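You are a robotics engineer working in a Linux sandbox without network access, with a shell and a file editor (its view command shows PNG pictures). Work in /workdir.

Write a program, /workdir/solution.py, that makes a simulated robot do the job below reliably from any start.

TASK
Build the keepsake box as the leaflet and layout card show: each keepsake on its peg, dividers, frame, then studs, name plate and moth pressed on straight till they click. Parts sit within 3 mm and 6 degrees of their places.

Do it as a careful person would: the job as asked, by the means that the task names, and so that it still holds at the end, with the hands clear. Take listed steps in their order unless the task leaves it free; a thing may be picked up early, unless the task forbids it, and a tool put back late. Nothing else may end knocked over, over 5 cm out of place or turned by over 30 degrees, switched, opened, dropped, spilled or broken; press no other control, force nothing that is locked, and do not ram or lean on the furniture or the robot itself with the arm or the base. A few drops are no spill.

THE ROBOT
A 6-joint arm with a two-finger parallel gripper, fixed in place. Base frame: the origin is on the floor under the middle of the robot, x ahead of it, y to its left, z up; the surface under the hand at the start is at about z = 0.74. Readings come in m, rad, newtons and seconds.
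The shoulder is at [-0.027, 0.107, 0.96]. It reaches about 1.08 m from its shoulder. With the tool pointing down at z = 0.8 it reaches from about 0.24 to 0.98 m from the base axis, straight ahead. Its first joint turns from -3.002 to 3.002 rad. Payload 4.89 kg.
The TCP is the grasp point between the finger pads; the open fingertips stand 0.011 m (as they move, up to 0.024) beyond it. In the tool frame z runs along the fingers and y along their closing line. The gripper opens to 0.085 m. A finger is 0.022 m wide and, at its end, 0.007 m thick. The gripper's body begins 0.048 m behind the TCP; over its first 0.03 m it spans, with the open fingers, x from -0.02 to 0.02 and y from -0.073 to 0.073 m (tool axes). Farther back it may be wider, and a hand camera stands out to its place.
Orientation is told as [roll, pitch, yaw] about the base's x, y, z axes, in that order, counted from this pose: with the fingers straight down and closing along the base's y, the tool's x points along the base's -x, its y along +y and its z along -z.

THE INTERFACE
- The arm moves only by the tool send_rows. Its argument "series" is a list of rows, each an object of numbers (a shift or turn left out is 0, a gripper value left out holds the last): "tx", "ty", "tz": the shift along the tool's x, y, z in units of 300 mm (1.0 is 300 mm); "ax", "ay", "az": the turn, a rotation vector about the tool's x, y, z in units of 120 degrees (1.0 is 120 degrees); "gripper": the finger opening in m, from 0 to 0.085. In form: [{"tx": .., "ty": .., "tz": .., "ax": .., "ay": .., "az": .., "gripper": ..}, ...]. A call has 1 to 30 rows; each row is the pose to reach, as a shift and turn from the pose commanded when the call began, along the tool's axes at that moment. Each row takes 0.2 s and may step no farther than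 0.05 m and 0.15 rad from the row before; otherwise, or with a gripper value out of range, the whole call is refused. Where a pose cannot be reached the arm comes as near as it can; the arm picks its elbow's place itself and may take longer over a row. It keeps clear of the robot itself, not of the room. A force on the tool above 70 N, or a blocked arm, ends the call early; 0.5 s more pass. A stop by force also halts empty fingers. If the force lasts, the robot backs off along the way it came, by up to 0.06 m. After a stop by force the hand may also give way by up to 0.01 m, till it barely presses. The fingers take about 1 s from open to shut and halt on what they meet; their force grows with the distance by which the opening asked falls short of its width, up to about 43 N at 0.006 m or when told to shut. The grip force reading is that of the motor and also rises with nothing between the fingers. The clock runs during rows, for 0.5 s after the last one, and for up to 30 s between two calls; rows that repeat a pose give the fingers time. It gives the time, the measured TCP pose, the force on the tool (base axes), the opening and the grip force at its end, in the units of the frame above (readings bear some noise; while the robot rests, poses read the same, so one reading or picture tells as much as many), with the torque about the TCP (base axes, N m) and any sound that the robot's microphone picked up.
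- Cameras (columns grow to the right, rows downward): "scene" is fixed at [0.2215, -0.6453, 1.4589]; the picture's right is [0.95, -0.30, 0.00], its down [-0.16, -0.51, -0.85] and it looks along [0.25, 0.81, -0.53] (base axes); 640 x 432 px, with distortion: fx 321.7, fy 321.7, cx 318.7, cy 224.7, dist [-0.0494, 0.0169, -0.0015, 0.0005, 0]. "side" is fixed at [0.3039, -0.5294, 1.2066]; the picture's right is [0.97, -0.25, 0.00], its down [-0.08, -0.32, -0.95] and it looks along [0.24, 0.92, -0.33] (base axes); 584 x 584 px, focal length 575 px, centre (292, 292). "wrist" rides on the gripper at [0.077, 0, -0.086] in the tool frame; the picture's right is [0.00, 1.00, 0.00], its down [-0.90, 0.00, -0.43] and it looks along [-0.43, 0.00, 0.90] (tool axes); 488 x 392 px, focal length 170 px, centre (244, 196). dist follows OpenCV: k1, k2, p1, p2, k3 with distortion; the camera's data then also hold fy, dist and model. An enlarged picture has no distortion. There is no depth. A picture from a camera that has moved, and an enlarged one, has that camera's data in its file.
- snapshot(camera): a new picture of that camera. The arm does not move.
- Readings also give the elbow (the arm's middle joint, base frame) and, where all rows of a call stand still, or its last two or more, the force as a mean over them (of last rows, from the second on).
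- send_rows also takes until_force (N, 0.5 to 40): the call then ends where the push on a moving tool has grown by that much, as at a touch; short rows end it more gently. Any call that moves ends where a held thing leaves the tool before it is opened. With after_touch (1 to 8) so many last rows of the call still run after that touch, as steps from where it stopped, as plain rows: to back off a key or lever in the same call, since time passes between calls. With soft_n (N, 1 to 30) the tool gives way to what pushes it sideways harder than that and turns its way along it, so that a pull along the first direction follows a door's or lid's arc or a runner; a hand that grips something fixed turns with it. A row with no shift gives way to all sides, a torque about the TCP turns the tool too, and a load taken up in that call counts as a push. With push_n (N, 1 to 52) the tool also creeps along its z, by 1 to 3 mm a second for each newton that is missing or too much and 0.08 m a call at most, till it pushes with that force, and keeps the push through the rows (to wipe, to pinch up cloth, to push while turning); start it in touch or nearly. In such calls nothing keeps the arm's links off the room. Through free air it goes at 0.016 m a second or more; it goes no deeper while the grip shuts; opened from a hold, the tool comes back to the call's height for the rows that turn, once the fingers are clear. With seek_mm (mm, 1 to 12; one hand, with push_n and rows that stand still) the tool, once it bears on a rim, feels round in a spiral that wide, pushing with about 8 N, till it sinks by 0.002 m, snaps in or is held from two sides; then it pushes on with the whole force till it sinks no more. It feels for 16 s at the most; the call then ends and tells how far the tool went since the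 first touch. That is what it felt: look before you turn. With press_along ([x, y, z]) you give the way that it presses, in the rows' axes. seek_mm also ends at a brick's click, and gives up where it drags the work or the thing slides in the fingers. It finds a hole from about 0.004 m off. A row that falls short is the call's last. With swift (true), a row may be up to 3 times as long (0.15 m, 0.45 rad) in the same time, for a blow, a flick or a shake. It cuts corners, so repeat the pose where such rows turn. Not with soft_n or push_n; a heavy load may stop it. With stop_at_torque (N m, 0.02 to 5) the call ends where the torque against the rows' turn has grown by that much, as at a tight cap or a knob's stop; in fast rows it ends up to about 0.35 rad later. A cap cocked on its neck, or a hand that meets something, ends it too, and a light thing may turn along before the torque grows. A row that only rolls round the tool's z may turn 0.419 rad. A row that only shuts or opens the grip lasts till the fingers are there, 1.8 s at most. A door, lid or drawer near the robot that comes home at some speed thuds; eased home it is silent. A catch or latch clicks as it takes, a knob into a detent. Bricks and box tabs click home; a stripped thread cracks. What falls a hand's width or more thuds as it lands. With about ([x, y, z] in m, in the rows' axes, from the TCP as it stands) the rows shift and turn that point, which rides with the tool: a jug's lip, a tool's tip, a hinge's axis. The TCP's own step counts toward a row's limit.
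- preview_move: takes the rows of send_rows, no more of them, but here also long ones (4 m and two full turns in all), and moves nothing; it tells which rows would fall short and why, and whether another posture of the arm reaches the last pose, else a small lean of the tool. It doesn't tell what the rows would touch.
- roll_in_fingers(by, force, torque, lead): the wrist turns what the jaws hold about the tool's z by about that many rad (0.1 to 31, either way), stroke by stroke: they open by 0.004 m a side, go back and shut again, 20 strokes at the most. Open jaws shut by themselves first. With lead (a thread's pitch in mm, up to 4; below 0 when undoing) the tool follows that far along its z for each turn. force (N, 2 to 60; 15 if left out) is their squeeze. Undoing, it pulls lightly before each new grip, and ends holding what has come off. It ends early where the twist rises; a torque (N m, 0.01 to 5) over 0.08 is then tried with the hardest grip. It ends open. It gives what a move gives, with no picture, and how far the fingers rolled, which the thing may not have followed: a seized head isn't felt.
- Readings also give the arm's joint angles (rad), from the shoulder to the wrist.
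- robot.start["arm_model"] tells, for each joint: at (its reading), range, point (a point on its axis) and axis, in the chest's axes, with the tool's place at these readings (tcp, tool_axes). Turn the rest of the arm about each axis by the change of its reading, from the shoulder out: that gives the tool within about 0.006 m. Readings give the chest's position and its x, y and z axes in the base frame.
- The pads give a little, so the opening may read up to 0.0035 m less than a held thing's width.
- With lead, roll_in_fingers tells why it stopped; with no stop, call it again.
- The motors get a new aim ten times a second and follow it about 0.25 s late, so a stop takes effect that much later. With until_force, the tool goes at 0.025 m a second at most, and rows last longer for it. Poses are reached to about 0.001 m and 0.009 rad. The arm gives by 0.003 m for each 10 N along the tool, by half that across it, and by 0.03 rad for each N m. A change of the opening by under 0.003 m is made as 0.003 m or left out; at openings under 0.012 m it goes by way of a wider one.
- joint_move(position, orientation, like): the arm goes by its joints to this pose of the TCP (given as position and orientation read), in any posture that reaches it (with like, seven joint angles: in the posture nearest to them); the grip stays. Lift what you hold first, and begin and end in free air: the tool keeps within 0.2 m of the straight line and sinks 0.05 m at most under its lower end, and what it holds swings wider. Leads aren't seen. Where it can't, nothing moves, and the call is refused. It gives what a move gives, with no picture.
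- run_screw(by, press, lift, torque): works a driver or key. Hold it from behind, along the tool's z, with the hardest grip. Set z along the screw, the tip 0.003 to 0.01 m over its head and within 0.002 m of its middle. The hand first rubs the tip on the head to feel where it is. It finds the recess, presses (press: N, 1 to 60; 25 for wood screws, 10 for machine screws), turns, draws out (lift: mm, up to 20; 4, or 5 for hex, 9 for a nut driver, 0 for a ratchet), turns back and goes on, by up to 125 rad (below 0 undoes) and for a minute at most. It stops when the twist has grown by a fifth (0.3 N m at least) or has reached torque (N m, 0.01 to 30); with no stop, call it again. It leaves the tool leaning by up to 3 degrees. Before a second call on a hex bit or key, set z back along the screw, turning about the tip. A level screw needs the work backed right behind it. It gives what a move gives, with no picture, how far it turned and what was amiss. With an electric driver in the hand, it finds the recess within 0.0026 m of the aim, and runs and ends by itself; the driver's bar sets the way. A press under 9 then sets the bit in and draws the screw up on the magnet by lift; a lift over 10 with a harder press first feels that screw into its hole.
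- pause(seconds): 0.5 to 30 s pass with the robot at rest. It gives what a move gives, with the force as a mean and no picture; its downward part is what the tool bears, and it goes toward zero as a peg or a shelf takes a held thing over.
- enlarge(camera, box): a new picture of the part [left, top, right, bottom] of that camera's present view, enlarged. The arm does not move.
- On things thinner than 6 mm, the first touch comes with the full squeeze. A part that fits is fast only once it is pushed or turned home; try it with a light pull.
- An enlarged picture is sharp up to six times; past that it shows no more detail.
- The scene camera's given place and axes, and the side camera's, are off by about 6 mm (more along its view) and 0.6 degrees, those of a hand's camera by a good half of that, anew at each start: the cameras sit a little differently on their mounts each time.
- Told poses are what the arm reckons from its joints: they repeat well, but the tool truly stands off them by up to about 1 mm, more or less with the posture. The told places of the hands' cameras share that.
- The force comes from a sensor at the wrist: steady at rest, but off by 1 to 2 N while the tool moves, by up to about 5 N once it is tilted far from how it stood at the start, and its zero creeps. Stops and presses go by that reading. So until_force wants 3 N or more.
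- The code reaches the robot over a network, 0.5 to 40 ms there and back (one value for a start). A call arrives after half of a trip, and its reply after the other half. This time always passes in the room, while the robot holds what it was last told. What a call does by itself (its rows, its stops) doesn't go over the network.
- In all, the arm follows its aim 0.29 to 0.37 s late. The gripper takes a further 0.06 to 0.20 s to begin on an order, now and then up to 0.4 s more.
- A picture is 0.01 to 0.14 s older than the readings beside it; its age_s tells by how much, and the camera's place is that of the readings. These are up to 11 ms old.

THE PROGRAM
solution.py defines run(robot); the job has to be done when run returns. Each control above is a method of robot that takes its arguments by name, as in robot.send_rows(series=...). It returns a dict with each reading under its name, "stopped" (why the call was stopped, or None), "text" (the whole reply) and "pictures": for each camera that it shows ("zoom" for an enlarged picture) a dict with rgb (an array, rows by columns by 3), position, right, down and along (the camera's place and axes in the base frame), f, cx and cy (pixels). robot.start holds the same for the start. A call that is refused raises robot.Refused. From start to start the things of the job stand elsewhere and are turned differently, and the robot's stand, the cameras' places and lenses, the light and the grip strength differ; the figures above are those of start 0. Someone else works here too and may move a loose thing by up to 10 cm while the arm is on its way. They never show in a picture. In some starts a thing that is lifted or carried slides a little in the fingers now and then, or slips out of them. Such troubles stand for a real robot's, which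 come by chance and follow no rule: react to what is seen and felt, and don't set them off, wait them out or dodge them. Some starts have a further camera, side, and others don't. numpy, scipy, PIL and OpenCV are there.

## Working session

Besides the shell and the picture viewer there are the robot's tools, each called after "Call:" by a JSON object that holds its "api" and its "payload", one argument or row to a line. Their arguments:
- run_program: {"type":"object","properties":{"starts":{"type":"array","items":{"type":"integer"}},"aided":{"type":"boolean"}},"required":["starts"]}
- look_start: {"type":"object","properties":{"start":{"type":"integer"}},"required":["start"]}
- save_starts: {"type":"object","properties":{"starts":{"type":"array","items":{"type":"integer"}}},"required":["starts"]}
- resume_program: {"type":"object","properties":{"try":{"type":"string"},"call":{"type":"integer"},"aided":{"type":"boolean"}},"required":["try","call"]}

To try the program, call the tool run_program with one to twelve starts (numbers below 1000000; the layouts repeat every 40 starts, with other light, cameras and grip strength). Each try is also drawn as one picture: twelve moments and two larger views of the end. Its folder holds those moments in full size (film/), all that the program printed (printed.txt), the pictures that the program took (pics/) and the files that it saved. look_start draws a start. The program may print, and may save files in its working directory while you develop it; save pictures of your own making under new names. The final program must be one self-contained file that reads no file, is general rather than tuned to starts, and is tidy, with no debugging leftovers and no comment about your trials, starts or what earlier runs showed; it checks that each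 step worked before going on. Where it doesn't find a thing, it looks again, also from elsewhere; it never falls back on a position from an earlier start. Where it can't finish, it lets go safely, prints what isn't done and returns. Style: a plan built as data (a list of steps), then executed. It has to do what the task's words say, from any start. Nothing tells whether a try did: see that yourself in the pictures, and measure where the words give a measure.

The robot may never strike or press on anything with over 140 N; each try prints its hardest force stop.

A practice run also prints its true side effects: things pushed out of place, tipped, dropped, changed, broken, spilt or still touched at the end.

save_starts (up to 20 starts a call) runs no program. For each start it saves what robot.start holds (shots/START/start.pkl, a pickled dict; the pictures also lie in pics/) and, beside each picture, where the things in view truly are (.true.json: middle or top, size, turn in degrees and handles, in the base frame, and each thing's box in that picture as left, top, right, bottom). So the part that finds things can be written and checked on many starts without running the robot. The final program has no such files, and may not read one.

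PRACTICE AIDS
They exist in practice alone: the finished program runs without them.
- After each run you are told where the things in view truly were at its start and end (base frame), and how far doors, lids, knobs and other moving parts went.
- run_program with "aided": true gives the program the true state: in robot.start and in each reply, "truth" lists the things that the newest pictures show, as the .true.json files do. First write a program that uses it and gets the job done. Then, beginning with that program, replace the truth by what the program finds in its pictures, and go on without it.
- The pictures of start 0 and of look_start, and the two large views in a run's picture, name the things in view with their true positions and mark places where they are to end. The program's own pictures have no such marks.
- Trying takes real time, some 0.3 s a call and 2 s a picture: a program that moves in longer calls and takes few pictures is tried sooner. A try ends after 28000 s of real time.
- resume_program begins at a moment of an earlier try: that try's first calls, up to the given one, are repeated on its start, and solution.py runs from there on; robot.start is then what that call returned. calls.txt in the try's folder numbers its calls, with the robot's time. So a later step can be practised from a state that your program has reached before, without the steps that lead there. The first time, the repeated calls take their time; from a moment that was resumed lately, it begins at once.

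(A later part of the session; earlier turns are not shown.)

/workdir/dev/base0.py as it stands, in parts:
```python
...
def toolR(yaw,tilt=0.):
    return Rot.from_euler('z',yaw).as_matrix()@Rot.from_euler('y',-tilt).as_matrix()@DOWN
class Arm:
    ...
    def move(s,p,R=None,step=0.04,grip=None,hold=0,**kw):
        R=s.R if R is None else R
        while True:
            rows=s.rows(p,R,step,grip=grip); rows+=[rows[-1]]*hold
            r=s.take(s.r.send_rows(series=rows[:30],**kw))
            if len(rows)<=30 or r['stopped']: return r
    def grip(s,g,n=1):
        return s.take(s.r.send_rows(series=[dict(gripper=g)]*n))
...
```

Call:
{"api": "run_program", "payload": {
  "starts": [0]
}}

```text
start 0: the program ran to its end; ended at 61 s after 108 calls; force stops 0; side effects: none; picture: runs/012_start0/film.png
truly, at the start (base frame, m): long divider middle [0.805, 0.364, 0.76], turned -45.0 degrees; short divider middle [0.781, 0.34, 0.76], turned -45.0 degrees; long divider middle [0.855, 0.414, 0.76], turned -45.0 degrees; short divider middle [0.83, 0.389, 0.76], turned -45.0 degrees; red thread reel middle [0.786, 0.106, 0.754], turned -2.0 degrees; silver thimble middle [0.763, 0.28, 0.752], turned -10.0 degrees; blue melon bead middle [0.617, 0.189, 0.75], turned 100.0 degrees; chess pawn middle [0.56, 0.285, 0.755], turned -172.0 degrees; clay flower middle [0.701, 0.268, 0.751], turned -169.0 degrees; brass bell middle [0.656, 0.348, 0.754], turned -34.0 degrees; wooden acorn middle [0.696, 0.596, 0.754], turned -41.0 degrees; china drawer pull middle [0.796, 0.171, 0.752], turned -158.0 degrees; green thread bobbin middle [0.694, 0.126, 0.75], turned -178.0 degrees; face frame middle [0.27, 0.699, 0.746], turned 54.0 degrees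; corner stud middle [0.366, 0.842, 0.745], turned 40.0 degrees; corner stud middle [0.741, 0.538, 0.745], turned 121.0 degrees
truly, at the end (base frame, m): long divider middle [0.805, 0.364, 0.76], turned -45.0 degrees; short divider middle [0.781, 0.34, 0.76], turned -45.0 degrees; long divider middle [0.855, 0.414, 0.76], turned -45.0 degrees; short divider middle [0.83, 0.389, 0.76], turned -45.0 degrees; red thread reel middle [0.786, 0.106, 0.754], turned -2.0 degrees; silver thimble middle [0.763, 0.28, 0.752], turned -10.0 degrees; blue melon bead middle [0.617, 0.189, 0.75], turned 100.0 degrees; chess pawn middle [0.56, 0.285, 0.755], turned -172.0 degrees; clay flower middle [0.701, 0.268, 0.751], turned -169.0 degrees; brass bell middle [0.656, 0.348, 0.754], turned -34.0 degrees; wooden acorn middle [0.696, 0.596, 0.754], turned -41.0 degrees; china drawer pull middle [0.796, 0.171, 0.752], turned -158.0 degrees; green thread bobbin middle [0.694, 0.126, 0.75], turned -178.0 degrees; face frame middle [0.27, 0.699, 0.746], turned 54.0 degrees; corner stud middle [0.366, 0.842, 0.745], turned 40.0 degrees; corner stud middle [0.636, 0.637, 0.745], turned -133.0 degrees
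............................................................................................................................................................................................................................................................................................................................................................................................................................................................................................................................................................................................................................................................................................................................................................................................................................................................................................................................................................................................................................................................................................................................................................................................................................................................................................................................................................................................................................................................................................................................................................
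```

```bash
cd /workdir; python3 -c "
import pickle,numpy as np
from scipy.spatial.transform import Rotation as Rot
L=pickle.load(open('runs/012_start0/geo.pkl','rb'))
M=np.array([[0,1,0],[-.9027,0,-.4303],[-.4303,0,.9027]]).T
for t,p,R,q,S,C in L: print(t,*((q-p)*1000).round(1),'|',*(Rot.from_matrix(C@M.T@R.T).as_rotvec()*1000).round(1))
" | paste - - | column -t -s$'\t'
```

```text
bash: column: command not found
```

```bash
cd /workdir; python3 -c "
import pickle,numpy as np
from scipy.spatial.transform import Rotation as Rot
L=pickle.load(open('runs/012_start0/geo.pkl','rb'))
M=np.array([[0,1,0],[-.9027,0,-.4303],[-.4303,0,.9027]]).T
for t,p,R,q,S,C in L: print(t,*((q-p)*1000).round(1),'|',*(Rot.from_matrix(C@M.T@R.T).as_rotvec()*1000).round(1))
" | paste - - 
```

```text
far -0.1 -0.1 0.1 | -0.8 0.2 0.7	same -0.1 -0.1 0.1 | -0.9 -0.2 0.9
x 0.1 -0.2 0.2 | -0.3 0.2 0.8	x -0.2 -0.2 0.2 | -0.3 0.1 0.8
x -0.5 -0.2 0.2 | -0.3 0.1 0.8	x -0.8 -0.2 0.2 | -0.3 0.1 0.8
x 0.1 -0.5 -0.1 | -0.5 0.4 1.0	x -0.3 -0.4 -0.1 | -0.5 0.2 1.1
x -0.6 -0.4 -0.1 | -0.5 0.3 1.1	x 0.2 -0.1 0.1 | -0.6 -0.1 1.0
x -0.2 -0.1 0.2 | -0.6 -0.1 1.1	x 0.5 -0.3 0.3 | -0.9 0.0 1.0
x 0.2 -0.2 0.4 | -0.9 -0.1 1.0	x -0.1 -0.2 0.3 | -0.9 -0.1 1.0
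x -0.4 -0.2 0.3 | -0.9 -0.1 1.0	x 0.1 -0.5 0.0 | -0.6 -0.1 1.0
yaw 0.0 -0.5 0.1 | -0.6 -0.3 -1.0	yaw 0.0 -0.5 0.1 | -0.6 -0.2 -3.0
yaw 0.0 -0.5 0.0 | -0.6 -0.1 -5.0	yaw 0.0 -0.5 0.0 | -0.6 -0.2 -7.0
yaw 0.0 -0.5 0.1 | -0.8 0.1 0.1	yaw 0.0 -0.5 0.1 | -0.8 0.1 -2.1
yaw 0.0 -0.5 0.1 | -0.8 0.0 -4.1	yaw 0.0 -0.5 0.1 | -0.8 0.0 -6.1
yaw 0.0 -0.5 0.0 | -0.8 -0.1 0.6	yaw 0.0 -0.5 0.0 | -0.8 -0.1 -1.4
yaw 0.0 -0.5 0.1 | -0.8 -0.2 -3.4	yaw 0.0 -0.5 0.0 | -0.8 -0.1 -5.4
yaw 0.0 -0.5 0.0 | -0.8 -0.1 -7.4	yaw 0.0 -0.5 0.0 | -0.7 -0.2 -0.6
pit 0.0 -0.5 0.0 | -0.7 -2.2 -0.6	pit 0.0 -0.5 0.0 | -0.7 -4.2 -0.6
pit 0.0 -0.5 0.0 | -0.7 -6.2 -0.6	pit 0.1 -0.5 0.0 | 2.2 0.8 -0.6
pit 0.1 -0.5 0.1 | 2.2 -1.3 -0.6	pit 0.1 -0.5 0.1 | 2.2 -3.3 -0.6
pit 0.1 -0.5 0.1 | 2.2 -5.3 -0.7	pit 0.4 -0.3 0.2 | -1.2 -1.2 -1.1
z 0.5 -0.4 0.3 | -1.2 -1.6 -0.7	z 0.4 -0.5 0.2 | -1.1 -1.4 -0.7
z 0.4 -0.4 0.1 | -1.2 -1.7 -0.9	z 0.2 -0.4 0.0 | -1.1 -1.5 -0.8
z 0.4 -0.3 0.1 | -1.4 -1.7 -0.6	z 0.4 -0.3 -0.1 | -1.4 -1.6 -0.8
z 0.3 -0.3 0.1 | -1.2 -1.6 -1.0	z 0.1 -0.1 0.1 | -1.6 -1.5 -0.7
rnd 0.1 0.0 -0.4 | -1.5 -1.7 -0.7	rnd 0.2 0.4 0.1 | -1.3 -1.7 -0.8
rnd -0.0 0.1 -0.1 | -1.2 -1.9 -0.5	rnd 0.0 0.0 -0.1 | -1.5 -1.7 -0.6
rnd 0.1 -0.0 0.0 | -1.4 -1.6 -0.8	rnd 0.5 -0.5 0.5 | -1.1 -1.7 -0.7
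rnd 0.2 -0.4 0.6 | -1.3 -1.7 -0.7	rnd 0.1 -0.2 0.2 | -1.3 -1.4 -0.8
```

```bash
cd /workdir
cat dev/base0.py - > solution.py <<'E'
def run(robot):
    a=Arm(robot)
    def T(n): 
        t=[t for t in robot.snapshot(camera='wrist')['truth'] if t['name']==n]; return t[0] if t else None
    a.move(a.p*[1,1,0]+1.05*Z)
    for t in robot.start['truth'][4:13]:
        p=np.array(t['centre']); n=t['name']
        if np.hypot(p[0]-0.06,p[1])>0.88: continue
        R=toolR(y); p[2]=0.74
        a.move(p+0.12*Z,R,grip=0.036); a.move(p+0.06*Z,R); p=np.array(T(n)['centre']); p[2]=0.74
        r=a.move(p+0.026*Z,R,step=0.01,until_force=4)
        if r['stopped']: print(n,'blocked'); a.move(p+0.12*Z); continue
        a.grip(0); L=[]
        def rel(tag):
            t=T(n); L.append('%s%s t%d g%.1f %s'%(tag,(a.R.T@(t['centre']-a.p)*1000).round().astype(int).tolist(),t['tilt'],a.gap*1000,(a.last['stopped'] or '')[:90]+str(a.last.get('heard',''))+(' z%.3f'%a.p[2] if a.last['stopped'] else ''))) if t else L.append('gone')
        rel('g')
        a.move(p+0.11*Z); rel('up')
        a.move([0.55,0.45,0.85]); rel('go')
        a.move(p+0.11*Z); rel('back')
        a.move(p+0.04*Z); rel('low')
        a.move(p+0.024*Z,step=0.005,until_force=4); a.grip(0.036); a.move(p+0.12*Z)
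        print(n.split()[-1],*L)
    print('.'*1500)
E
```

```text
(no output)
```

Call:
{"api": "run_program", "payload": {
  "starts": [1,2,3,5,7,12,13,14],
  "aided": true
}}

```text
start 1: the program ran to its end; ended at 180 s after 154 calls; force stops 0; side effects: none; picture: runs/013_start1/film.png
truly, at the start (base frame, m): long divider middle [0.876, 0.223, 0.76], turned -45.0 degrees; short divider middle [0.851, 0.198, 0.76], turned -45.0 degrees; long divider middle [0.926, 0.272, 0.76], turned -45.0 degrees; short divider middle [0.901, 0.247, 0.76], turned -45.0 degrees; red thread reel middle [0.899, -0.004, 0.754], turned -26.0 degrees; silver thimble middle [0.837, 0.078, 0.752], turned 82.0 degrees; blue melon bead middle [0.849, -0.036, 0.75], turned -42.0 degrees; chess pawn middle [0.601, 0.141, 0.755], turned -23.0 degrees; clay flower middle [0.799, -0.01, 0.751], turned -59.0 degrees; brass bell middle [0.726, 0.149, 0.754], turned 149.0 degrees; wooden acorn middle [0.681, 0.111, 0.754], turned -108.0 degrees; china drawer pull middle [0.742, 0.22, 0.752], turned 95.0 degrees; green thread bobbin middle [0.788, 0.058, 0.75], turned 155.0 degrees; face frame middle [0.347, 0.595, 0.746], turned -18.0 degrees; corner stud middle [0.594, 0.552, 0.745], turned -115.0 degrees; corner stud middle [0.526, 0.536, 0.745], turned -147.0 degrees
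truly, at the end (base frame, m): long divider middle [0.876, 0.223, 0.76], turned -45.0 degrees; short divider middle [0.851, 0.198, 0.76], turned -45.0 degrees; long divider middle [0.926, 0.272, 0.76], turned -45.0 degrees; short divider middle [0.901, 0.247, 0.76], turned -45.0 degrees; red thread reel middle [0.898, -0.004, 0.754], turned -26.0 degrees; silver thimble middle [0.836, 0.079, 0.752], turned 82.0 degrees; blue melon bead middle [0.848, -0.035, 0.75], turned -41.0 degrees; chess pawn middle [0.6, 0.142, 0.755], turned -23.0 degrees; clay flower middle [0.799, -0.009, 0.751], turned -59.0 degrees; brass bell middle [0.726, 0.15, 0.754], turned 147.0 degrees; wooden acorn middle [0.681, 0.113, 0.754], turned -108.0 degrees; china drawer pull middle [0.741, 0.221, 0.752], turned 95.0 degrees; green thread bobbin middle [0.627, 0.418, 0.756], turned -125.0 degrees; face frame middle [0.347, 0.595, 0.746], turned -18.0 degrees; corner stud middle [0.594, 0.552, 0.745], turned -115.0 degrees; corner stud middle [0.526, 0.536, 0.745], turned -147.0 degrees
low[1, 1, 14] t0 g18.5 
bead g[0, 1, 15] t1 g23.7  up[0, 1, 16] t1 g23.7  go[1, 2, 16] t0 g23.7  back[1, 1, 15] t0 g23.7  low[-1, 1, 16] t1 g23.7 
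pawn g[0, 1, 11] t0 g22.1  up[0, 1, 11] t0 g22.1  go[0, 0, 11] t0 g22.1  back[0, 1, 11] t0 g22.1  low[0, 1, 11] t0 g22.1 
flower g[0, 1, 15] t0 g23.1  up[0, 1, 15] t0 g23.1  go[1, 1, 15] t0 g23.1  back[0, 1, 14] t0 g23.1  low[0, 1, 14] t0 g23.1 
bell g[0, 1, 15] t0 g17.7  up[0, 1, 15] t0 g17.7  go[0, 1, 17] t0 g17.2  back[0, 1, 17] t0 g17.2  low[0, 1, 17] t0 g17.2 
acorn g[-1, 2, 11] t0 g21.6  up[0, 1, 12] t0 g21.6  go[-1, 1, 12] t0 g21.6  back[-1, 1, 12] t0 g21.6  low[-1, 1, 12] t0 g21.6 
pull g[0, 1, 13] t0 g23.1  up[0, 1, 13] t0 g23.1  go[0, 1, 13] t0 g23.1  back[0, 1, 13] t0 g23.1  low[0, 1, 13] t0 g23.1 
bobbin g[1, 1, 15] t0 g20.0  up[1, 1, 15] t0 g20.0  go[-15, -50, 92] t90 g0.0 stopped in row 12: the held thing left the tool; the commanded pose is now the measured on z0.848 back[-142, 368, 95] t90 g0.0  low[-141, 369, 25] t90 g0.0 
............................................................................................................................................................................................................................................................................................................................................................................................................................................................................................................................................................................................................................................................................................................................................................................................................................................................................................................................................................................................................................................................................................................................................................................................................................................................................................................................................................................................................................................................................................................................................................

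start 2: the program ran to its end; ended at 156 s after 154 calls; force stops 0; side effects: none; picture: runs/013_start2/film.png
truly, at the start (base frame, m): long divider middle [0.841, 0.4, 0.76], turned -45.0 degrees; short divider middle [0.816, 0.375, 0.76], turned -45.0 degrees; long divider middle [0.89, 0.449, 0.76], turned -45.0 degrees; short divider middle [0.865, 0.424, 0.76], turned -45.0 degrees; red thread reel middle [0.598, 0.296, 0.754], turned 127.0 degrees; silver thimble middle [0.723, 0.575, 0.752], turned 90.0 degrees; blue melon bead middle [0.882, 0.222, 0.75], turned -5.0 degrees; chess pawn middle [0.631, 0.245, 0.755], turned -93.0 degrees; clay flower middle [0.649, 0.34, 0.751], turned -154.0 degrees; brass bell middle [0.682, 0.189, 0.754], turned 65.0 degrees; wooden acorn middle [0.761, 0.185, 0.754], turned 46.0 degrees; china drawer pull middle [0.831, 0.254, 0.752], turned -33.0 degrees; green thread bobbin middle [0.507, 0.371, 0.75], turned 34.0 degrees; face frame middle [0.325, 0.681, 0.746], turned -47.0 degrees; corner stud middle [0.661, 0.642, 0.745], turned -75.0 degrees; corner stud middle [0.493, 0.784, 0.745], turned 44.0 degrees
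truly, at the end (base frame, m): long divider middle [0.841, 0.4, 0.76], turned -45.0 degrees; short divider middle [0.816, 0.375, 0.76], turned -45.0 degrees; long divider middle [0.89, 0.449, 0.76], turned -45.0 degrees; short divider middle [0.865, 0.424, 0.76], turned -45.0 degrees; red thread reel middle [0.599, 0.296, 0.754], turned 127.0 degrees; silver thimble middle [0.724, 0.575, 0.752], turned 90.0 degrees; blue melon bead middle [0.883, 0.222, 0.75], turned -5.0 degrees; chess pawn middle [0.631, 0.245, 0.755], turned -93.0 degrees; clay flower middle [0.649, 0.34, 0.751], turned -153.0 degrees; brass bell middle [0.682, 0.188, 0.754], turned 65.0 degrees; wooden acorn middle [0.761, 0.185, 0.754], turned 46.0 degrees; china drawer pull middle [0.831, 0.254, 0.752], turned -33.0 degrees; green thread bobbin middle [0.506, 0.371, 0.75], turned 34.0 degrees; face frame middle [0.325, 0.681, 0.746], turned -47.0 degrees; corner stud middle [0.661, 0.642, 0.745], turned -75.0 degrees; corner stud middle [0.493, 0.784, 0.745], turned 44.0 degrees
23.7 
thimble g[0, 0, 14] t0 g18.3  up[0, 0, 14] t0 g18.3  go[0, -1, 14] t0 g18.3  back[0, 0, 15] t0 g18.3  low[0, 0, 15] t0 g18.3 
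bead g[0, 0, 16] t0 g23.7  up[0, 0, 16] t0 g23.7  go[-1, 0, 16] t0 g23.7  back[0, 0, 16] t0 g23.7  low[-1, 0, 16] t0 g23.7 
pawn g[1, 0, 11] t0 g22.0  up[0, 0, 11] t0 g22.0  go[1, 0, 11] t0 g22.0  back[0, 0, 11] t0 g22.0  low[1, 0, 11] t0 g22.0 
flower g[0, 0, 15] t0 g23.2  up[0, -1, 15] t0 g23.2  go[0, 0, 14] t0 g23.2  back[0, -1, 14] t0 g23.2  low[0, 0, 15] t0 g23.2 
bell g[0, 0, 14] t0 g18.1  up[0, 0, 14] t0 g18.1  go[0, 0, 14] t0 g18.1  back[0, -1, 14] t0 g18.1  low[0, 0, 15] t0 g18.1 
acorn g[0, 0, 12] t0 g21.6  up[1, 0, 13] t0 g21.6  go[1, 0, 13] t0 g21.6  back[0, -1, 13] t0 g21.6  low[0, 0, 13] t0 g21.6 
pull g[0, 0, 13] t0 g23.2  up[0, -1, 13] t0 g23.2  go[0, 0, 13] t0 g23.2  back[0, -1, 14] t0 g23.2  low[0, 0, 13] t0 g23.2 
bobbin g[0, 0, 15] t0 g19.6  up[0, 0, 15] t0 g19.6  go[1, 0, 16] t0 g19.6  back[1, 0, 15] t0 g19.6  low[1, 0, 15] t0 g19.6 
............................................................................................................................................................................................................................................................................................................................................................................................................................................................................................................................................................................................................................................................................................................................................................................................................................................................................................................................................................................................................................................................................................................................................................................................................................................................................................................................................................................................................................................................................................................................................................

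start 3: the program ran to its end; ended at 150 s after 137 calls; force stops 0; side effects: none; picture: runs/013_start3/film.png
truly, at the start (base frame, m): long divider middle [0.876, 0.293, 0.76], turned -45.0 degrees; short divider middle [0.851, 0.269, 0.76], turned -45.0 degrees; long divider middle [0.926, 0.343, 0.76], turned -45.0 degrees; short divider middle [0.901, 0.318, 0.76], turned -45.0 degrees; red thread reel middle [0.856, 0.104, 0.754], turned -33.0 degrees; silver thimble middle [0.735, 0.248, 0.752], turned -71.0 degrees; blue melon bead middle [0.643, 0.203, 0.75], turned 45.0 degrees; chess pawn middle [0.811, 0.405, 0.755], turned -53.0 degrees; clay flower middle [0.83, 0.166, 0.751], turned 134.0 degrees; brass bell middle [0.723, 0.138, 0.754], turned 12.0 degrees; wooden acorn middle [0.551, 0.256, 0.754], turned -87.0 degrees; china drawer pull middle [0.822, 0.48, 0.752], turned -111.0 degrees; green thread bobbin middle [0.698, 0.216, 0.75], turned 17.0 degrees; face frame middle [0.356, 0.638, 0.746], turned 135.0 degrees; corner stud middle [0.422, 0.433, 0.745], turned -141.0 degrees; corner stud middle [0.529, 0.771, 0.745], turned -45.0 degrees
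truly, at the end (base frame, m): long divider middle [0.876, 0.293, 0.76], turned -45.0 degrees; short divider middle [0.851, 0.269, 0.76], turned -45.0 degrees; long divider middle [0.926, 0.343, 0.76], turned -45.0 degrees; short divider middle [0.901, 0.318, 0.76], turned -45.0 degrees; red thread reel middle [0.856, 0.104, 0.754], turned -33.0 degrees; silver thimble middle [0.735, 0.248, 0.752], turned -71.0 degrees; blue melon bead middle [0.643, 0.203, 0.75], turned 45.0 degrees; chess pawn middle [0.81, 0.405, 0.755], turned -53.0 degrees; clay flower middle [0.831, 0.166, 0.751], turned 133.0 degrees; brass bell middle [0.722, 0.138, 0.754], turned 11.0 degrees; wooden acorn middle [0.551, 0.256, 0.754], turned -87.0 degrees; china drawer pull middle [0.822, 0.48, 0.752], turned -111.0 degrees; green thread bobbin middle [0.698, 0.216, 0.75], turned 16.0 degrees; face frame middle [0.356, 0.638, 0.746], turned 135.0 degrees; corner stud middle [0.422, 0.433, 0.745], turned -141.0 degrees; corner stud middle [0.529, 0.771, 0.745], turned -45.0 degrees
reel g[0, 1, 12] t0 g23.6  up[0, 1, 12] t0 g23.6  go[0, 0, 12] t0 g23.6  back[0, 0, 12] t0 g23.6  low[0, 0, 12] t0 g23.6 
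thimble g[0, 0, 14] t0 g17.9  up[0, 0, 14] t0 g17.9  go[1, 0, 14] t0 g17.9  back[0, 0, 14] t0 g17.9  low[0, 0, 14] t0 g17.9 
bead g[0, 0, 16] t0 g23.9  up[0, 0, 16] t0 g23.9  go[1, 1, 16] t0 g23.9  back[0, 1, 17] t0 g23.9  low[0, 0, 16] t0 g23.9 
pawn g[1, 1, 10] t0 g21.7  up[0, 1, 11] t0 g21.7  go[1, 0, 11] t0 g21.7  back[1, 1, 11] t0 g21.7  low[0, 1, 11] t0 g21.7 
flower g[0, 0, 14] t0 g23.6  up[0, 0, 15] t0 g23.6  go[0, 0, 15] t0 g23.6  back[0, 0, 14] t0 g23.6  low[0, 1, 14] t0 g23.6 
bell g[1, 0, 14] t0 g17.5  up[0, 0, 13] t0 g17.5  go[0, 0, 13] t0 g17.5  back[0, 0, 14] t0 g17.5  low[0, 1, 14] t0 g17.5 
acorn g[0, 0, 12] t0 g21.7  up[0, 0, 12] t0 g21.7  go[0, 0, 12] t0 g21.7  back[0, 1, 12] t0 g21.7  low[0, 0, 13] t0 g21.7 
bobbin g[1, 0, 15] t0 g20.1  up[0, 0, 16] t0 g20.1  go[1, 0, 16] t0 g20.1  back[0, 0, 15] t0 g20.1  low[0, 0, 16] t0 g20.1 
............................................................................................................................................................................................................................................................................................................................................................................................................................................................................................................................................................................................................................................................................................................................................................................................................................................................................................................................................................................................................................................................................................................................................................................................................................................................................................................................................................................................................................................................................................................................................................

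start 5: the program ran to its end; ended at 139 s after 137 calls; force stops 0; side effects: none; picture: runs/013_start5/film.png
truly, at the start (base frame, m): long divider middle [0.735, 0.364, 0.76], turned -45.0 degrees; short divider middle [0.71, 0.339, 0.76], turned -45.0 degrees; long divider middle [0.784, 0.414, 0.76], turned -45.0 degrees; short divider middle [0.759, 0.389, 0.76], turned -45.0 degrees; red thread reel middle [0.862, 0.439, 0.754], turned 30.0 degrees; silver thimble middle [0.567, 0.355, 0.752], turned 30.0 degrees; blue melon bead middle [0.749, 0.172, 0.75], turned -159.0 degrees; chess pawn middle [0.57, 0.286, 0.755], turned -100.0 degrees; clay flower middle [0.612, 0.219, 0.751], turned -146.0 degrees; brass bell middle [0.459, 0.289, 0.754], turned -105.0 degrees; wooden acorn middle [0.684, 0.522, 0.754], turned -85.0 degrees; china drawer pull middle [0.676, 0.297, 0.752], turned 38.0 degrees; green thread bobbin middle [0.613, 0.382, 0.75], turned -147.0 degrees; face frame middle [0.168, 0.707, 0.746], turned 145.0 degrees; corner stud middle [0.475, 0.661, 0.745], turned -123.0 degrees; corner stud middle [0.608, 0.601, 0.745], turned 81.0 degrees
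truly, at the end (base frame, m): long divider middle [0.735, 0.364, 0.76], turned -45.0 degrees; short divider middle [0.71, 0.339, 0.76], turned -45.0 degrees; long divider middle [0.784, 0.414, 0.76], turned -45.0 degrees; short divider middle [0.759, 0.389, 0.76], turned -45.0 degrees; red thread reel middle [0.862, 0.439, 0.754], turned 30.0 degrees; silver thimble middle [0.567, 0.355, 0.752], turned 32.0 degrees; blue melon bead middle [0.75, 0.172, 0.75], turned -159.0 degrees; chess pawn middle [0.571, 0.287, 0.755], turned -100.0 degrees; clay flower middle [0.612, 0.219, 0.751], turned -146.0 degrees; brass bell middle [0.459, 0.289, 0.754], turned -103.0 degrees; wooden acorn middle [0.684, 0.521, 0.754], turned -85.0 degrees; china drawer pull middle [0.676, 0.297, 0.752], turned 38.0 degrees; green thread bobbin middle [0.613, 0.382, 0.75], turned -146.0 degrees; face frame middle [0.168, 0.707, 0.746], turned 145.0 degrees; corner stud middle [0.475, 0.661, 0.745], turned -123.0 degrees; corner stud middle [0.608, 0.601, 0.745], turned 81.0 degrees
thimble g[0, 0, 14] t0 g17.9  up[1, 0, 14] t0 g17.9  go[1, 0, 14] t0 g17.9  back[0, 0, 14] t0 g17.9  low[1, 0, 14] t0 g17.9 
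bead g[0, 0, 16] t0 g24.1  up[0, 1, 16] t0 g24.1  go[0, 0, 16] t0 g24.1  back[-1, 0, 16] t0 g24.1  low[-1, 0, 16] t0 g24.1 
pawn g[0, 0, 11] t0 g21.6  up[-1, 0, 12] t0 g21.6  go[-1, 0, 11] t0 g21.6  back[-1, 0, 11] t0 g21.6  low[0, 0, 12] t0 g21.6 
flower g[0, 0, 16] t0 g23.2  up[0, -1, 16] t0 g23.2  go[1, 0, 15] t0 g23.2  back[-1, 0, 15] t0 g23.2  low[0, 0, 16] t0 g23.2 
bell g[0, 0, 15] t0 g17.6  up[0, 1, 15] t0 g17.6  go[0, 0, 17] t0 g17.1  back[0, 0, 17] t0 g17.1  low[0, 0, 16] t0 g17.1 
acorn g[1, 0, 12] t0 g21.6  up[0, 0, 12] t0 g21.6  go[1, 0, 13] t0 g21.6  back[1, 0, 13] t0 g21.6  low[1, 0, 12] t0 g21.6 
pull g[0, 0, 13] t0 g23.5  up[0, 0, 13] t0 g23.5  go[0, 0, 14] t0 g23.5  back[0, 0, 14] t0 g23.5  low[1, 0, 14] t0 g23.5 
bobbin g[0, 0, 15] t0 g19.6  up[0, 0, 16] t0 g19.6  go[0, 0, 16] t0 g19.6  back[0, 0, 16] t0 g19.6  low[0, -1, 29] t2 g19.6 
............................................................................................................................................................................................................................................................................................................................................................................................................................................................................................................................................................................................................................................................................................................................................................................................................................................................................................................................................................................................................................................................................................................................................................................................................................................................................................................................................................................................................................................................................................................................................................

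start 7: the program ran to its end; ended at 141 s after 137 calls; force stops 0; side effects: none; picture: runs/013_start7/film.png
truly, at the start (base frame, m): long divider middle [0.805, 0.364, 0.76], turned -45.0 degrees; short divider middle [0.781, 0.339, 0.76], turned -45.0 degrees; long divider middle [0.855, 0.414, 0.76], turned -45.0 degrees; short divider middle [0.83, 0.389, 0.76], turned -45.0 degrees; red thread reel middle [0.685, 0.363, 0.754], turned 157.0 degrees; silver thimble middle [0.95, 0.471, 0.752], turned 13.0 degrees; blue melon bead middle [0.413, 0.4, 0.75], turned -13.0 degrees; chess pawn middle [0.5, 0.315, 0.755], turned -139.0 degrees; clay flower middle [0.717, 0.163, 0.751], turned 110.0 degrees; brass bell middle [0.734, 0.242, 0.754], turned 163.0 degrees; wooden acorn middle [0.647, 0.248, 0.754], turned 142.0 degrees; china drawer pull middle [0.777, 0.129, 0.752], turned 33.0 degrees; green thread bobbin middle [0.833, 0.219, 0.75], turned -73.0 degrees; face frame middle [0.28, 0.653, 0.746], turned -36.0 degrees; corner stud middle [0.677, 0.57, 0.745], turned -4.0 degrees; corner stud middle [0.378, 0.451, 0.745], turned 22.0 degrees
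truly, at the end (base frame, m): long divider middle [0.805, 0.364, 0.76], turned -45.0 degrees; short divider middle [0.781, 0.339, 0.76], turned -45.0 degrees; long divider middle [0.855, 0.414, 0.76], turned -45.0 degrees; short divider middle [0.83, 0.389, 0.76], turned -45.0 degrees; red thread reel middle [0.687, 0.363, 0.754], turned 157.0 degrees; silver thimble middle [0.95, 0.471, 0.752], turned 13.0 degrees; blue melon bead middle [0.414, 0.399, 0.75], turned -13.0 degrees; chess pawn middle [0.501, 0.316, 0.755], turned -139.0 degrees; clay flower middle [0.718, 0.163, 0.751], turned 111.0 degrees; brass bell middle [0.734, 0.242, 0.754], turned 167.0 degrees; wooden acorn middle [0.648, 0.248, 0.754], turned 142.0 degrees; china drawer pull middle [0.777, 0.129, 0.752], turned 31.0 degrees; green thread bobbin middle [0.833, 0.219, 0.75], turned -73.0 degrees; face frame middle [0.28, 0.653, 0.746], turned -36.0 degrees; corner stud middle [0.677, 0.57, 0.745], turned -4.0 degrees; corner stud middle [0.378, 0.451, 0.745], turned 22.0 degrees
0, -1, 12] t0 g24.1  up[0, -1, 12] t0 g24.1  go[-1, 0, 12] t0 g24.1  back[0, 0, 12] t0 g24.1  low[-1, -1, 13] t0 g24.1 
bead g[1, 0, 16] t0 g23.5  up[0, 0, 16] t0 g23.5  go[0, 0, 16] t0 g23.5  back[0, -1, 16] t0 g23.5  low[0, 0, 16] t0 g23.5 
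pawn g[-1, 0, 11] t0 g22.0  up[-1, 0, 12] t0 g22.0  go[-1, -1, 12] t0 g22.0  back[-1, 0, 12] t0 g22.0  low[0, 0, 11] t0 g22.0 
flower g[0, 0, 14] t0 g23.5  up[0, 0, 15] t0 g23.5  go[0, 0, 15] t0 g23.5  back[0, 0, 15] t0 g23.5  low[0, -1, 15] t0 g23.5 
bell g[0, -1, 15] t0 g17.7  up[0, 0, 15] t0 g17.7  go[0, 0, 14] t0 g17.7  back[1, -1, 14] t0 g17.7  low[0, 0, 15] t0 g17.7 
acorn g[0, 0, 12] t0 g21.5  up[-1, -1, 13] t0 g21.5  go[0, -1, 12] t0 g21.5  back[0, 0, 12] t0 g21.5  low[0, -1, 12] t0 g21.5 
pull g[-1, -1, 12] t0 g22.9  up[0, -1, 12] t0 g22.9  go[0, 0, 12] t0 g22.9  back[0, 0, 12] t0 g22.9  low[0, 0, 13] t0 g22.9 
bobbin g[0, -1, 14] t0 g20.0  up[0, -1, 15] t0 g20.0  go[0, 0, 15] t0 g20.0  back[0, -1, 15] t0 g20.0  low[0, -1, 14] t0 g20.0 
............................................................................................................................................................................................................................................................................................................................................................................................................................................................................................................................................................................................................................................................................................................................................................................................................................................................................................................................................................................................................................................................................................................................................................................................................................................................................................................................................................................................................................................................................................................................................................

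start 12: the program ran to its end; ended at 161 s after 154 calls; force stops 0; side effects: none; picture: runs/013_start12/film.png
truly, at the start (base frame, m): long divider middle [0.77, 0.329, 0.76], turned -45.0 degrees; short divider middle [0.745, 0.304, 0.76], turned -45.0 degrees; long divider middle [0.82, 0.378, 0.76], turned -45.0 degrees; short divider middle [0.795, 0.354, 0.76], turned -45.0 degrees; red thread reel middle [0.309, 0.454, 0.754], turned 146.0 degrees; silver thimble middle [0.464, 0.305, 0.752], turned -108.0 degrees; blue melon bead middle [0.671, 0.139, 0.75], turned -23.0 degrees; chess pawn middle [0.596, 0.209, 0.755], turned -93.0 degrees; clay flower middle [0.559, 0.238, 0.751], turned -61.0 degrees; brass bell middle [0.797, 0.192, 0.754], turned 86.0 degrees; wooden acorn middle [0.562, 0.163, 0.754], turned 57.0 degrees; china drawer pull middle [0.416, 0.348, 0.752], turned -85.0 degrees; green thread bobbin middle [0.637, 0.353, 0.75], turned 20.0 degrees; face frame middle [0.225, 0.637, 0.746], turned -43.0 degrees; corner stud middle [0.356, 0.876, 0.745], turned -167.0 degrees; corner stud middle [0.445, 0.655, 0.745], turned -148.0 degrees
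truly, at the end (base frame, m): long divider middle [0.77, 0.329, 0.76], turned -45.0 degrees; short divider middle [0.745, 0.304, 0.76], turned -45.0 degrees; long divider middle [0.82, 0.378, 0.76], turned -45.0 degrees; short divider middle [0.795, 0.354, 0.76], turned -45.0 degrees; red thread reel middle [0.309, 0.453, 0.754], turned 146.0 degrees; silver thimble middle [0.463, 0.304, 0.752], turned -108.0 degrees; blue melon bead middle [0.672, 0.14, 0.75], turned -23.0 degrees; chess pawn middle [0.597, 0.209, 0.755], turned -93.0 degrees; clay flower middle [0.559, 0.238, 0.751], turned -61.0 degrees; brass bell middle [0.798, 0.192, 0.754], turned 85.0 degrees; wooden acorn middle [0.561, 0.163, 0.754], turned 57.0 degrees; china drawer pull middle [0.416, 0.349, 0.752], turned -85.0 degrees; green thread bobbin middle [0.637, 0.353, 0.75], turned 19.0 degrees; face frame middle [0.225, 0.637, 0.746], turned -43.0 degrees; corner stud middle [0.356, 0.876, 0.745], turned -167.0 degrees; corner stud middle [0.445, 0.655, 0.745], turned -148.0 degrees
.8 
thimble g[1, 0, 14] t0 g18.3  up[1, 0, 15] t0 g18.3  go[2, 0, 15] t0 g18.3  back[2, 0, 15] t0 g18.3  low[1, 0, 15] t0 g18.3 
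bead g[0, 0, 16] t0 g24.2  up[0, 0, 15] t0 g24.2  go[0, 0, 15] t0 g24.2  back[-1, 0, 16] t0 g24.2  low[0, 0, 16] t0 g24.2 
pawn g[0, 0, 12] t0 g21.8  up[0, 0, 12] t0 g21.8  go[-1, 0, 11] t0 g21.8  back[-1, 0, 12] t0 g21.8  low[-1, 0, 12] t0 g21.8 
flower g[0, 0, 15] t0 g23.0  up[0, 0, 15] t0 g23.0  go[1, 0, 15] t0 g23.0  back[0, -1, 16] t0 g23.0  low[0, 0, 16] t0 g23.0 
bell g[0, -1, 15] t0 g17.5  up[0, 0, 14] t0 g17.5  go[0, 0, 14] t0 g17.5  back[0, 0, 14] t0 g17.5  low[0, 0, 14] t0 g17.5 
acorn g[1, 0, 12] t0 g21.1  up[1, 0, 13] t0 g21.1  go[1, 0, 13] t0 g21.1  back[1, 0, 12] t0 g21.1  low[1, 0, 13] t0 g21.1 
pull g[0, -1, 13] t0 g23.0  up[0, 0, 13] t0 g23.0  go[0, 0, 14] t0 g23.0  back[0, 0, 14] t0 g23.0  low[0, 0, 13] t0 g23.0 
bobbin g[-1, 0, 15] t0 g19.9  up[-1, 0, 16] t0 g19.9  go[0, 0, 15] t0 g19.9  back[0, -1, 15] t0 g19.9  low[-1, 0, 15] t0 g19.9 
............................................................................................................................................................................................................................................................................................................................................................................................................................................................................................................................................................................................................................................................................................................................................................................................................................................................................................................................................................................................................................................................................................................................................................................................................................................................................................................................................................................................................................................................................................................................................................

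start 13: the program ran to its end; ended at 151 s after 137 calls; force stops 0; side effects: none; picture: runs/013_start13/film.png
truly, at the start (base frame, m): long divider middle [0.841, 0.258, 0.76], turned -45.0 degrees; short divider middle [0.816, 0.233, 0.76], turned -45.0 degrees; long divider middle [0.89, 0.308, 0.76], turned -45.0 degrees; short divider middle [0.865, 0.283, 0.76], turned -45.0 degrees; red thread reel middle [0.669, 0.486, 0.754], turned 21.0 degrees; silver thimble middle [0.649, 0.101, 0.752], turned 137.0 degrees; blue melon bead middle [0.84, 0.13, 0.75], turned -139.0 degrees; chess pawn middle [0.627, 0.141, 0.755], turned 116.0 degrees; clay flower middle [0.761, -0.013, 0.751], turned -16.0 degrees; brass bell middle [0.714, 0.453, 0.754], turned 164.0 degrees; wooden acorn middle [0.46, 0.264, 0.754], turned -101.0 degrees; china drawer pull middle [0.396, 0.367, 0.752], turned -12.0 degrees; green thread bobbin middle [0.909, 0.349, 0.75], turned 153.0 degrees; face frame middle [0.403, 0.558, 0.746], turned -44.0 degrees; corner stud middle [0.216, 0.65, 0.745], turned -174.0 degrees; corner stud middle [0.586, 0.729, 0.745], turned -49.0 degrees
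truly, at the end (base frame, m): long divider middle [0.841, 0.258, 0.76], turned -45.0 degrees; short divider middle [0.816, 0.233, 0.76], turned -45.0 degrees; long divider middle [0.89, 0.308, 0.76], turned -45.0 degrees; short divider middle [0.865, 0.283, 0.76], turned -45.0 degrees; red thread reel middle [0.669, 0.486, 0.754], turned 21.0 degrees; silver thimble middle [0.649, 0.101, 0.752], turned 137.0 degrees; blue melon bead middle [0.84, 0.13, 0.75], turned -139.0 degrees; chess pawn middle [0.627, 0.141, 0.755], turned 119.0 degrees; clay flower middle [0.761, -0.013, 0.751], turned -16.0 degrees; brass bell middle [0.713, 0.453, 0.754], turned 168.0 degrees; wooden acorn middle [0.459, 0.264, 0.754], turned -101.0 degrees; china drawer pull middle [0.396, 0.368, 0.752], turned -12.0 degrees; green thread bobbin middle [0.909, 0.349, 0.75], turned 153.0 degrees; face frame middle [0.403, 0.558, 0.746], turned -44.0 degrees; corner stud middle [0.216, 0.65, 0.745], turned -174.0 degrees; corner stud middle [0.586, 0.729, 0.745], turned -49.0 degrees
reel g[0, 0, 12] t0 g23.9  up[0, 0, 12] t0 g23.9  go[0, 0, 12] t0 g23.9  back[0, 0, 12] t0 g23.9  low[0, 0, 12] t0 g23.9 
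thimble g[1, 0, 14] t0 g18.4  up[1, 0, 15] t0 g18.4  go[0, 0, 14] t0 g18.4  back[1, 0, 14] t0 g18.4  low[1, 0, 14] t0 g18.4 
bead g[1, 0, 15] t0 g23.6  up[1, 0, 15] t0 g23.6  go[1, 0, 16] t0 g23.6  back[0, -1, 16] t0 g23.6  low[0, 1, 15] t0 g23.6 
pawn g[0, 0, 11] t0 g22.0  up[0, 0, 11] t0 g22.0  go[0, 0, 11] t0 g22.0  back[0, 0, 13] t0 g21.6  low[0, 0, 14] t0 g21.6 
flower g[0, 0, 14] t0 g23.6  up[1, 0, 15] t0 g23.6  go[0, 0, 14] t0 g23.6  back[0, 0, 14] t0 g23.6  low[0, 0, 14] t0 g23.6 
bell g[0, 0, 14] t0 g17.6  up[0, 0, 14] t0 g17.6  go[0, -1, 14] t0 g17.6  back[0, 0, 14] t0 g17.6  low[0, -1, 14] t0 g17.6 
acorn g[0, 0, 12] t0 g21.2  up[0, 0, 13] t0 g21.2  go[1, 0, 12] t0 g21.2  back[0, 0, 13] t0 g21.2  low[0, 0, 12] t0 g21.2 
pull g[0, 0, 13] t0 g23.6  up[0, 0, 13] t0 g23.6  go[-1, 0, 13] t0 g23.6  back[0, 1, 13] t0 g23.6  low[-1, 0, 14] t0 g23.6 
............................................................................................................................................................................................................................................................................................................................................................................................................................................................................................................................................................................................................................................................................................................................................................................................................................................................................................................................................................................................................................................................................................................................................................................................................................................................................................................................................................................................................................................................................................................................................................

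start 14: the program ran to its end; ended at 166 s after 142 calls; force stops 0; side effects: none; picture: runs/013_start14/film.png
truly, at the start (base frame, m): long divider middle [0.841, 0.188, 0.76], turned -45.0 degrees; short divider middle [0.816, 0.163, 0.76], turned -45.0 degrees; long divider middle [0.89, 0.237, 0.76], turned -45.0 degrees; short divider middle [0.865, 0.212, 0.76], turned -45.0 degrees; red thread reel middle [0.473, 0.225, 0.754], turned -164.0 degrees; silver thimble middle [0.826, 0.088, 0.752], turned 96.0 degrees; blue melon bead middle [0.901, 0.055, 0.75], turned -40.0 degrees; chess pawn middle [0.739, -0.061, 0.755], turned 13.0 degrees; clay flower middle [0.752, 0.162, 0.751], turned 122.0 degrees; brass bell middle [0.742, 0.344, 0.754], turned -51.0 degrees; wooden acorn middle [0.574, 0.117, 0.754], turned -39.0 degrees; china drawer pull middle [0.695, -0.017, 0.752], turned -139.0 degrees; green thread bobbin middle [0.701, 0.194, 0.75], turned -74.0 degrees; face frame middle [0.344, 0.46, 0.746], turned -37.0 degrees; corner stud middle [0.461, 0.53, 0.745], turned -57.0 degrees; corner stud middle [0.544, 0.501, 0.745], turned 85.0 degrees
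truly, at the end (base frame, m): long divider middle [0.841, 0.188, 0.76], turned -45.0 degrees; short divider middle [0.816, 0.163, 0.76], turned -45.0 degrees; long divider middle [0.89, 0.237, 0.76], turned -45.0 degrees; short divider middle [0.865, 0.212, 0.76], turned -45.0 degrees; red thread reel middle [0.5, 0.16, 0.754], turned -165.0 degrees; silver thimble middle [0.827, 0.088, 0.752], turned 96.0 degrees; blue melon bead middle [0.902, 0.055, 0.75], turned -40.0 degrees; chess pawn middle [0.738, -0.061, 0.755], turned 13.0 degrees; clay flower middle [0.752, 0.161, 0.751], turned 122.0 degrees; brass bell middle [0.741, 0.344, 0.754], turned -54.0 degrees; wooden acorn middle [0.574, 0.117, 0.754], turned -38.0 degrees; china drawer pull middle [0.695, -0.017, 0.752], turned -139.0 degrees; green thread bobbin middle [0.701, 0.193, 0.75], turned -75.0 degrees; face frame middle [0.344, 0.46, 0.746], turned -37.0 degrees; corner stud middle [0.461, 0.53, 0.745], turned -57.0 degrees; corner stud middle [0.544, 0.501, 0.745], turned 85.0 degrees
d
thimble g[-1, 0, 15] t0 g18.1  up[-1, 0, 15] t0 g18.1  go[-1, 0, 15] t0 g18.1  back[0, 0, 15] t0 g18.1  low[-1, 0, 15] t0 g18.1 
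bead g[0, 0, 16] t0 g23.5  up[-1, -1, 16] t0 g23.5  go[-1, -1, 16] t0 g23.5  back[-1, 0, 15] t0 g23.5  low[-1, 0, 15] t0 g23.5 
pawn g[0, -1, 11] t0 g21.6  up[0, 0, 12] t0 g21.6  go[0, -1, 12] t0 g21.6  back[0, 0, 12] t0 g21.6  low[0, 0, 11] t0 g21.6 
flower g[0, 0, 14] t0 g23.2  up[0, 0, 15] t0 g23.2  go[1, 0, 15] t0 g23.2  back[0, 1, 15] t0 g23.2  low[0, 0, 15] t0 g23.2 
bell g[1, -1, 14] t0 g17.5  up[1, 0, 14] t0 g17.5  go[1, 0, 15] t0 g17.5  back[1, 0, 15] t0 g17.5  low[1, 0, 14] t0 g17.5 
acorn g[0, 0, 12] t0 g21.6  up[0, 0, 13] t0 g21.6  go[0, 0, 13] t0 g21.6  back[0, 0, 13] t0 g21.6  low[0, 0, 13] t0 g21.6 
pull g[0, 0, 13] t0 g23.5  up[0, 0, 14] t0 g23.5  go[0, 0, 14] t0 g23.5  back[1, 0, 14] t0 g23.5  low[0, 0, 14] t0 g23.5 
bobbin g[1, 0, 15] t0 g19.7  up[1, 0, 15] t0 g19.7  go[1, 0, 15] t0 g19.7  back[0, 0, 15] t0 g19.7  low[1, 0, 15] t0 g19.7 
............................................................................................................................................................................................................................................................................................................................................................................................................................................................................................................................................................................................................................................................................................................................................................................................................................................................................................................................................................................................................................................................................................................................................................................................................................................................................................................................................................................................................................................................................................................................................................
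```

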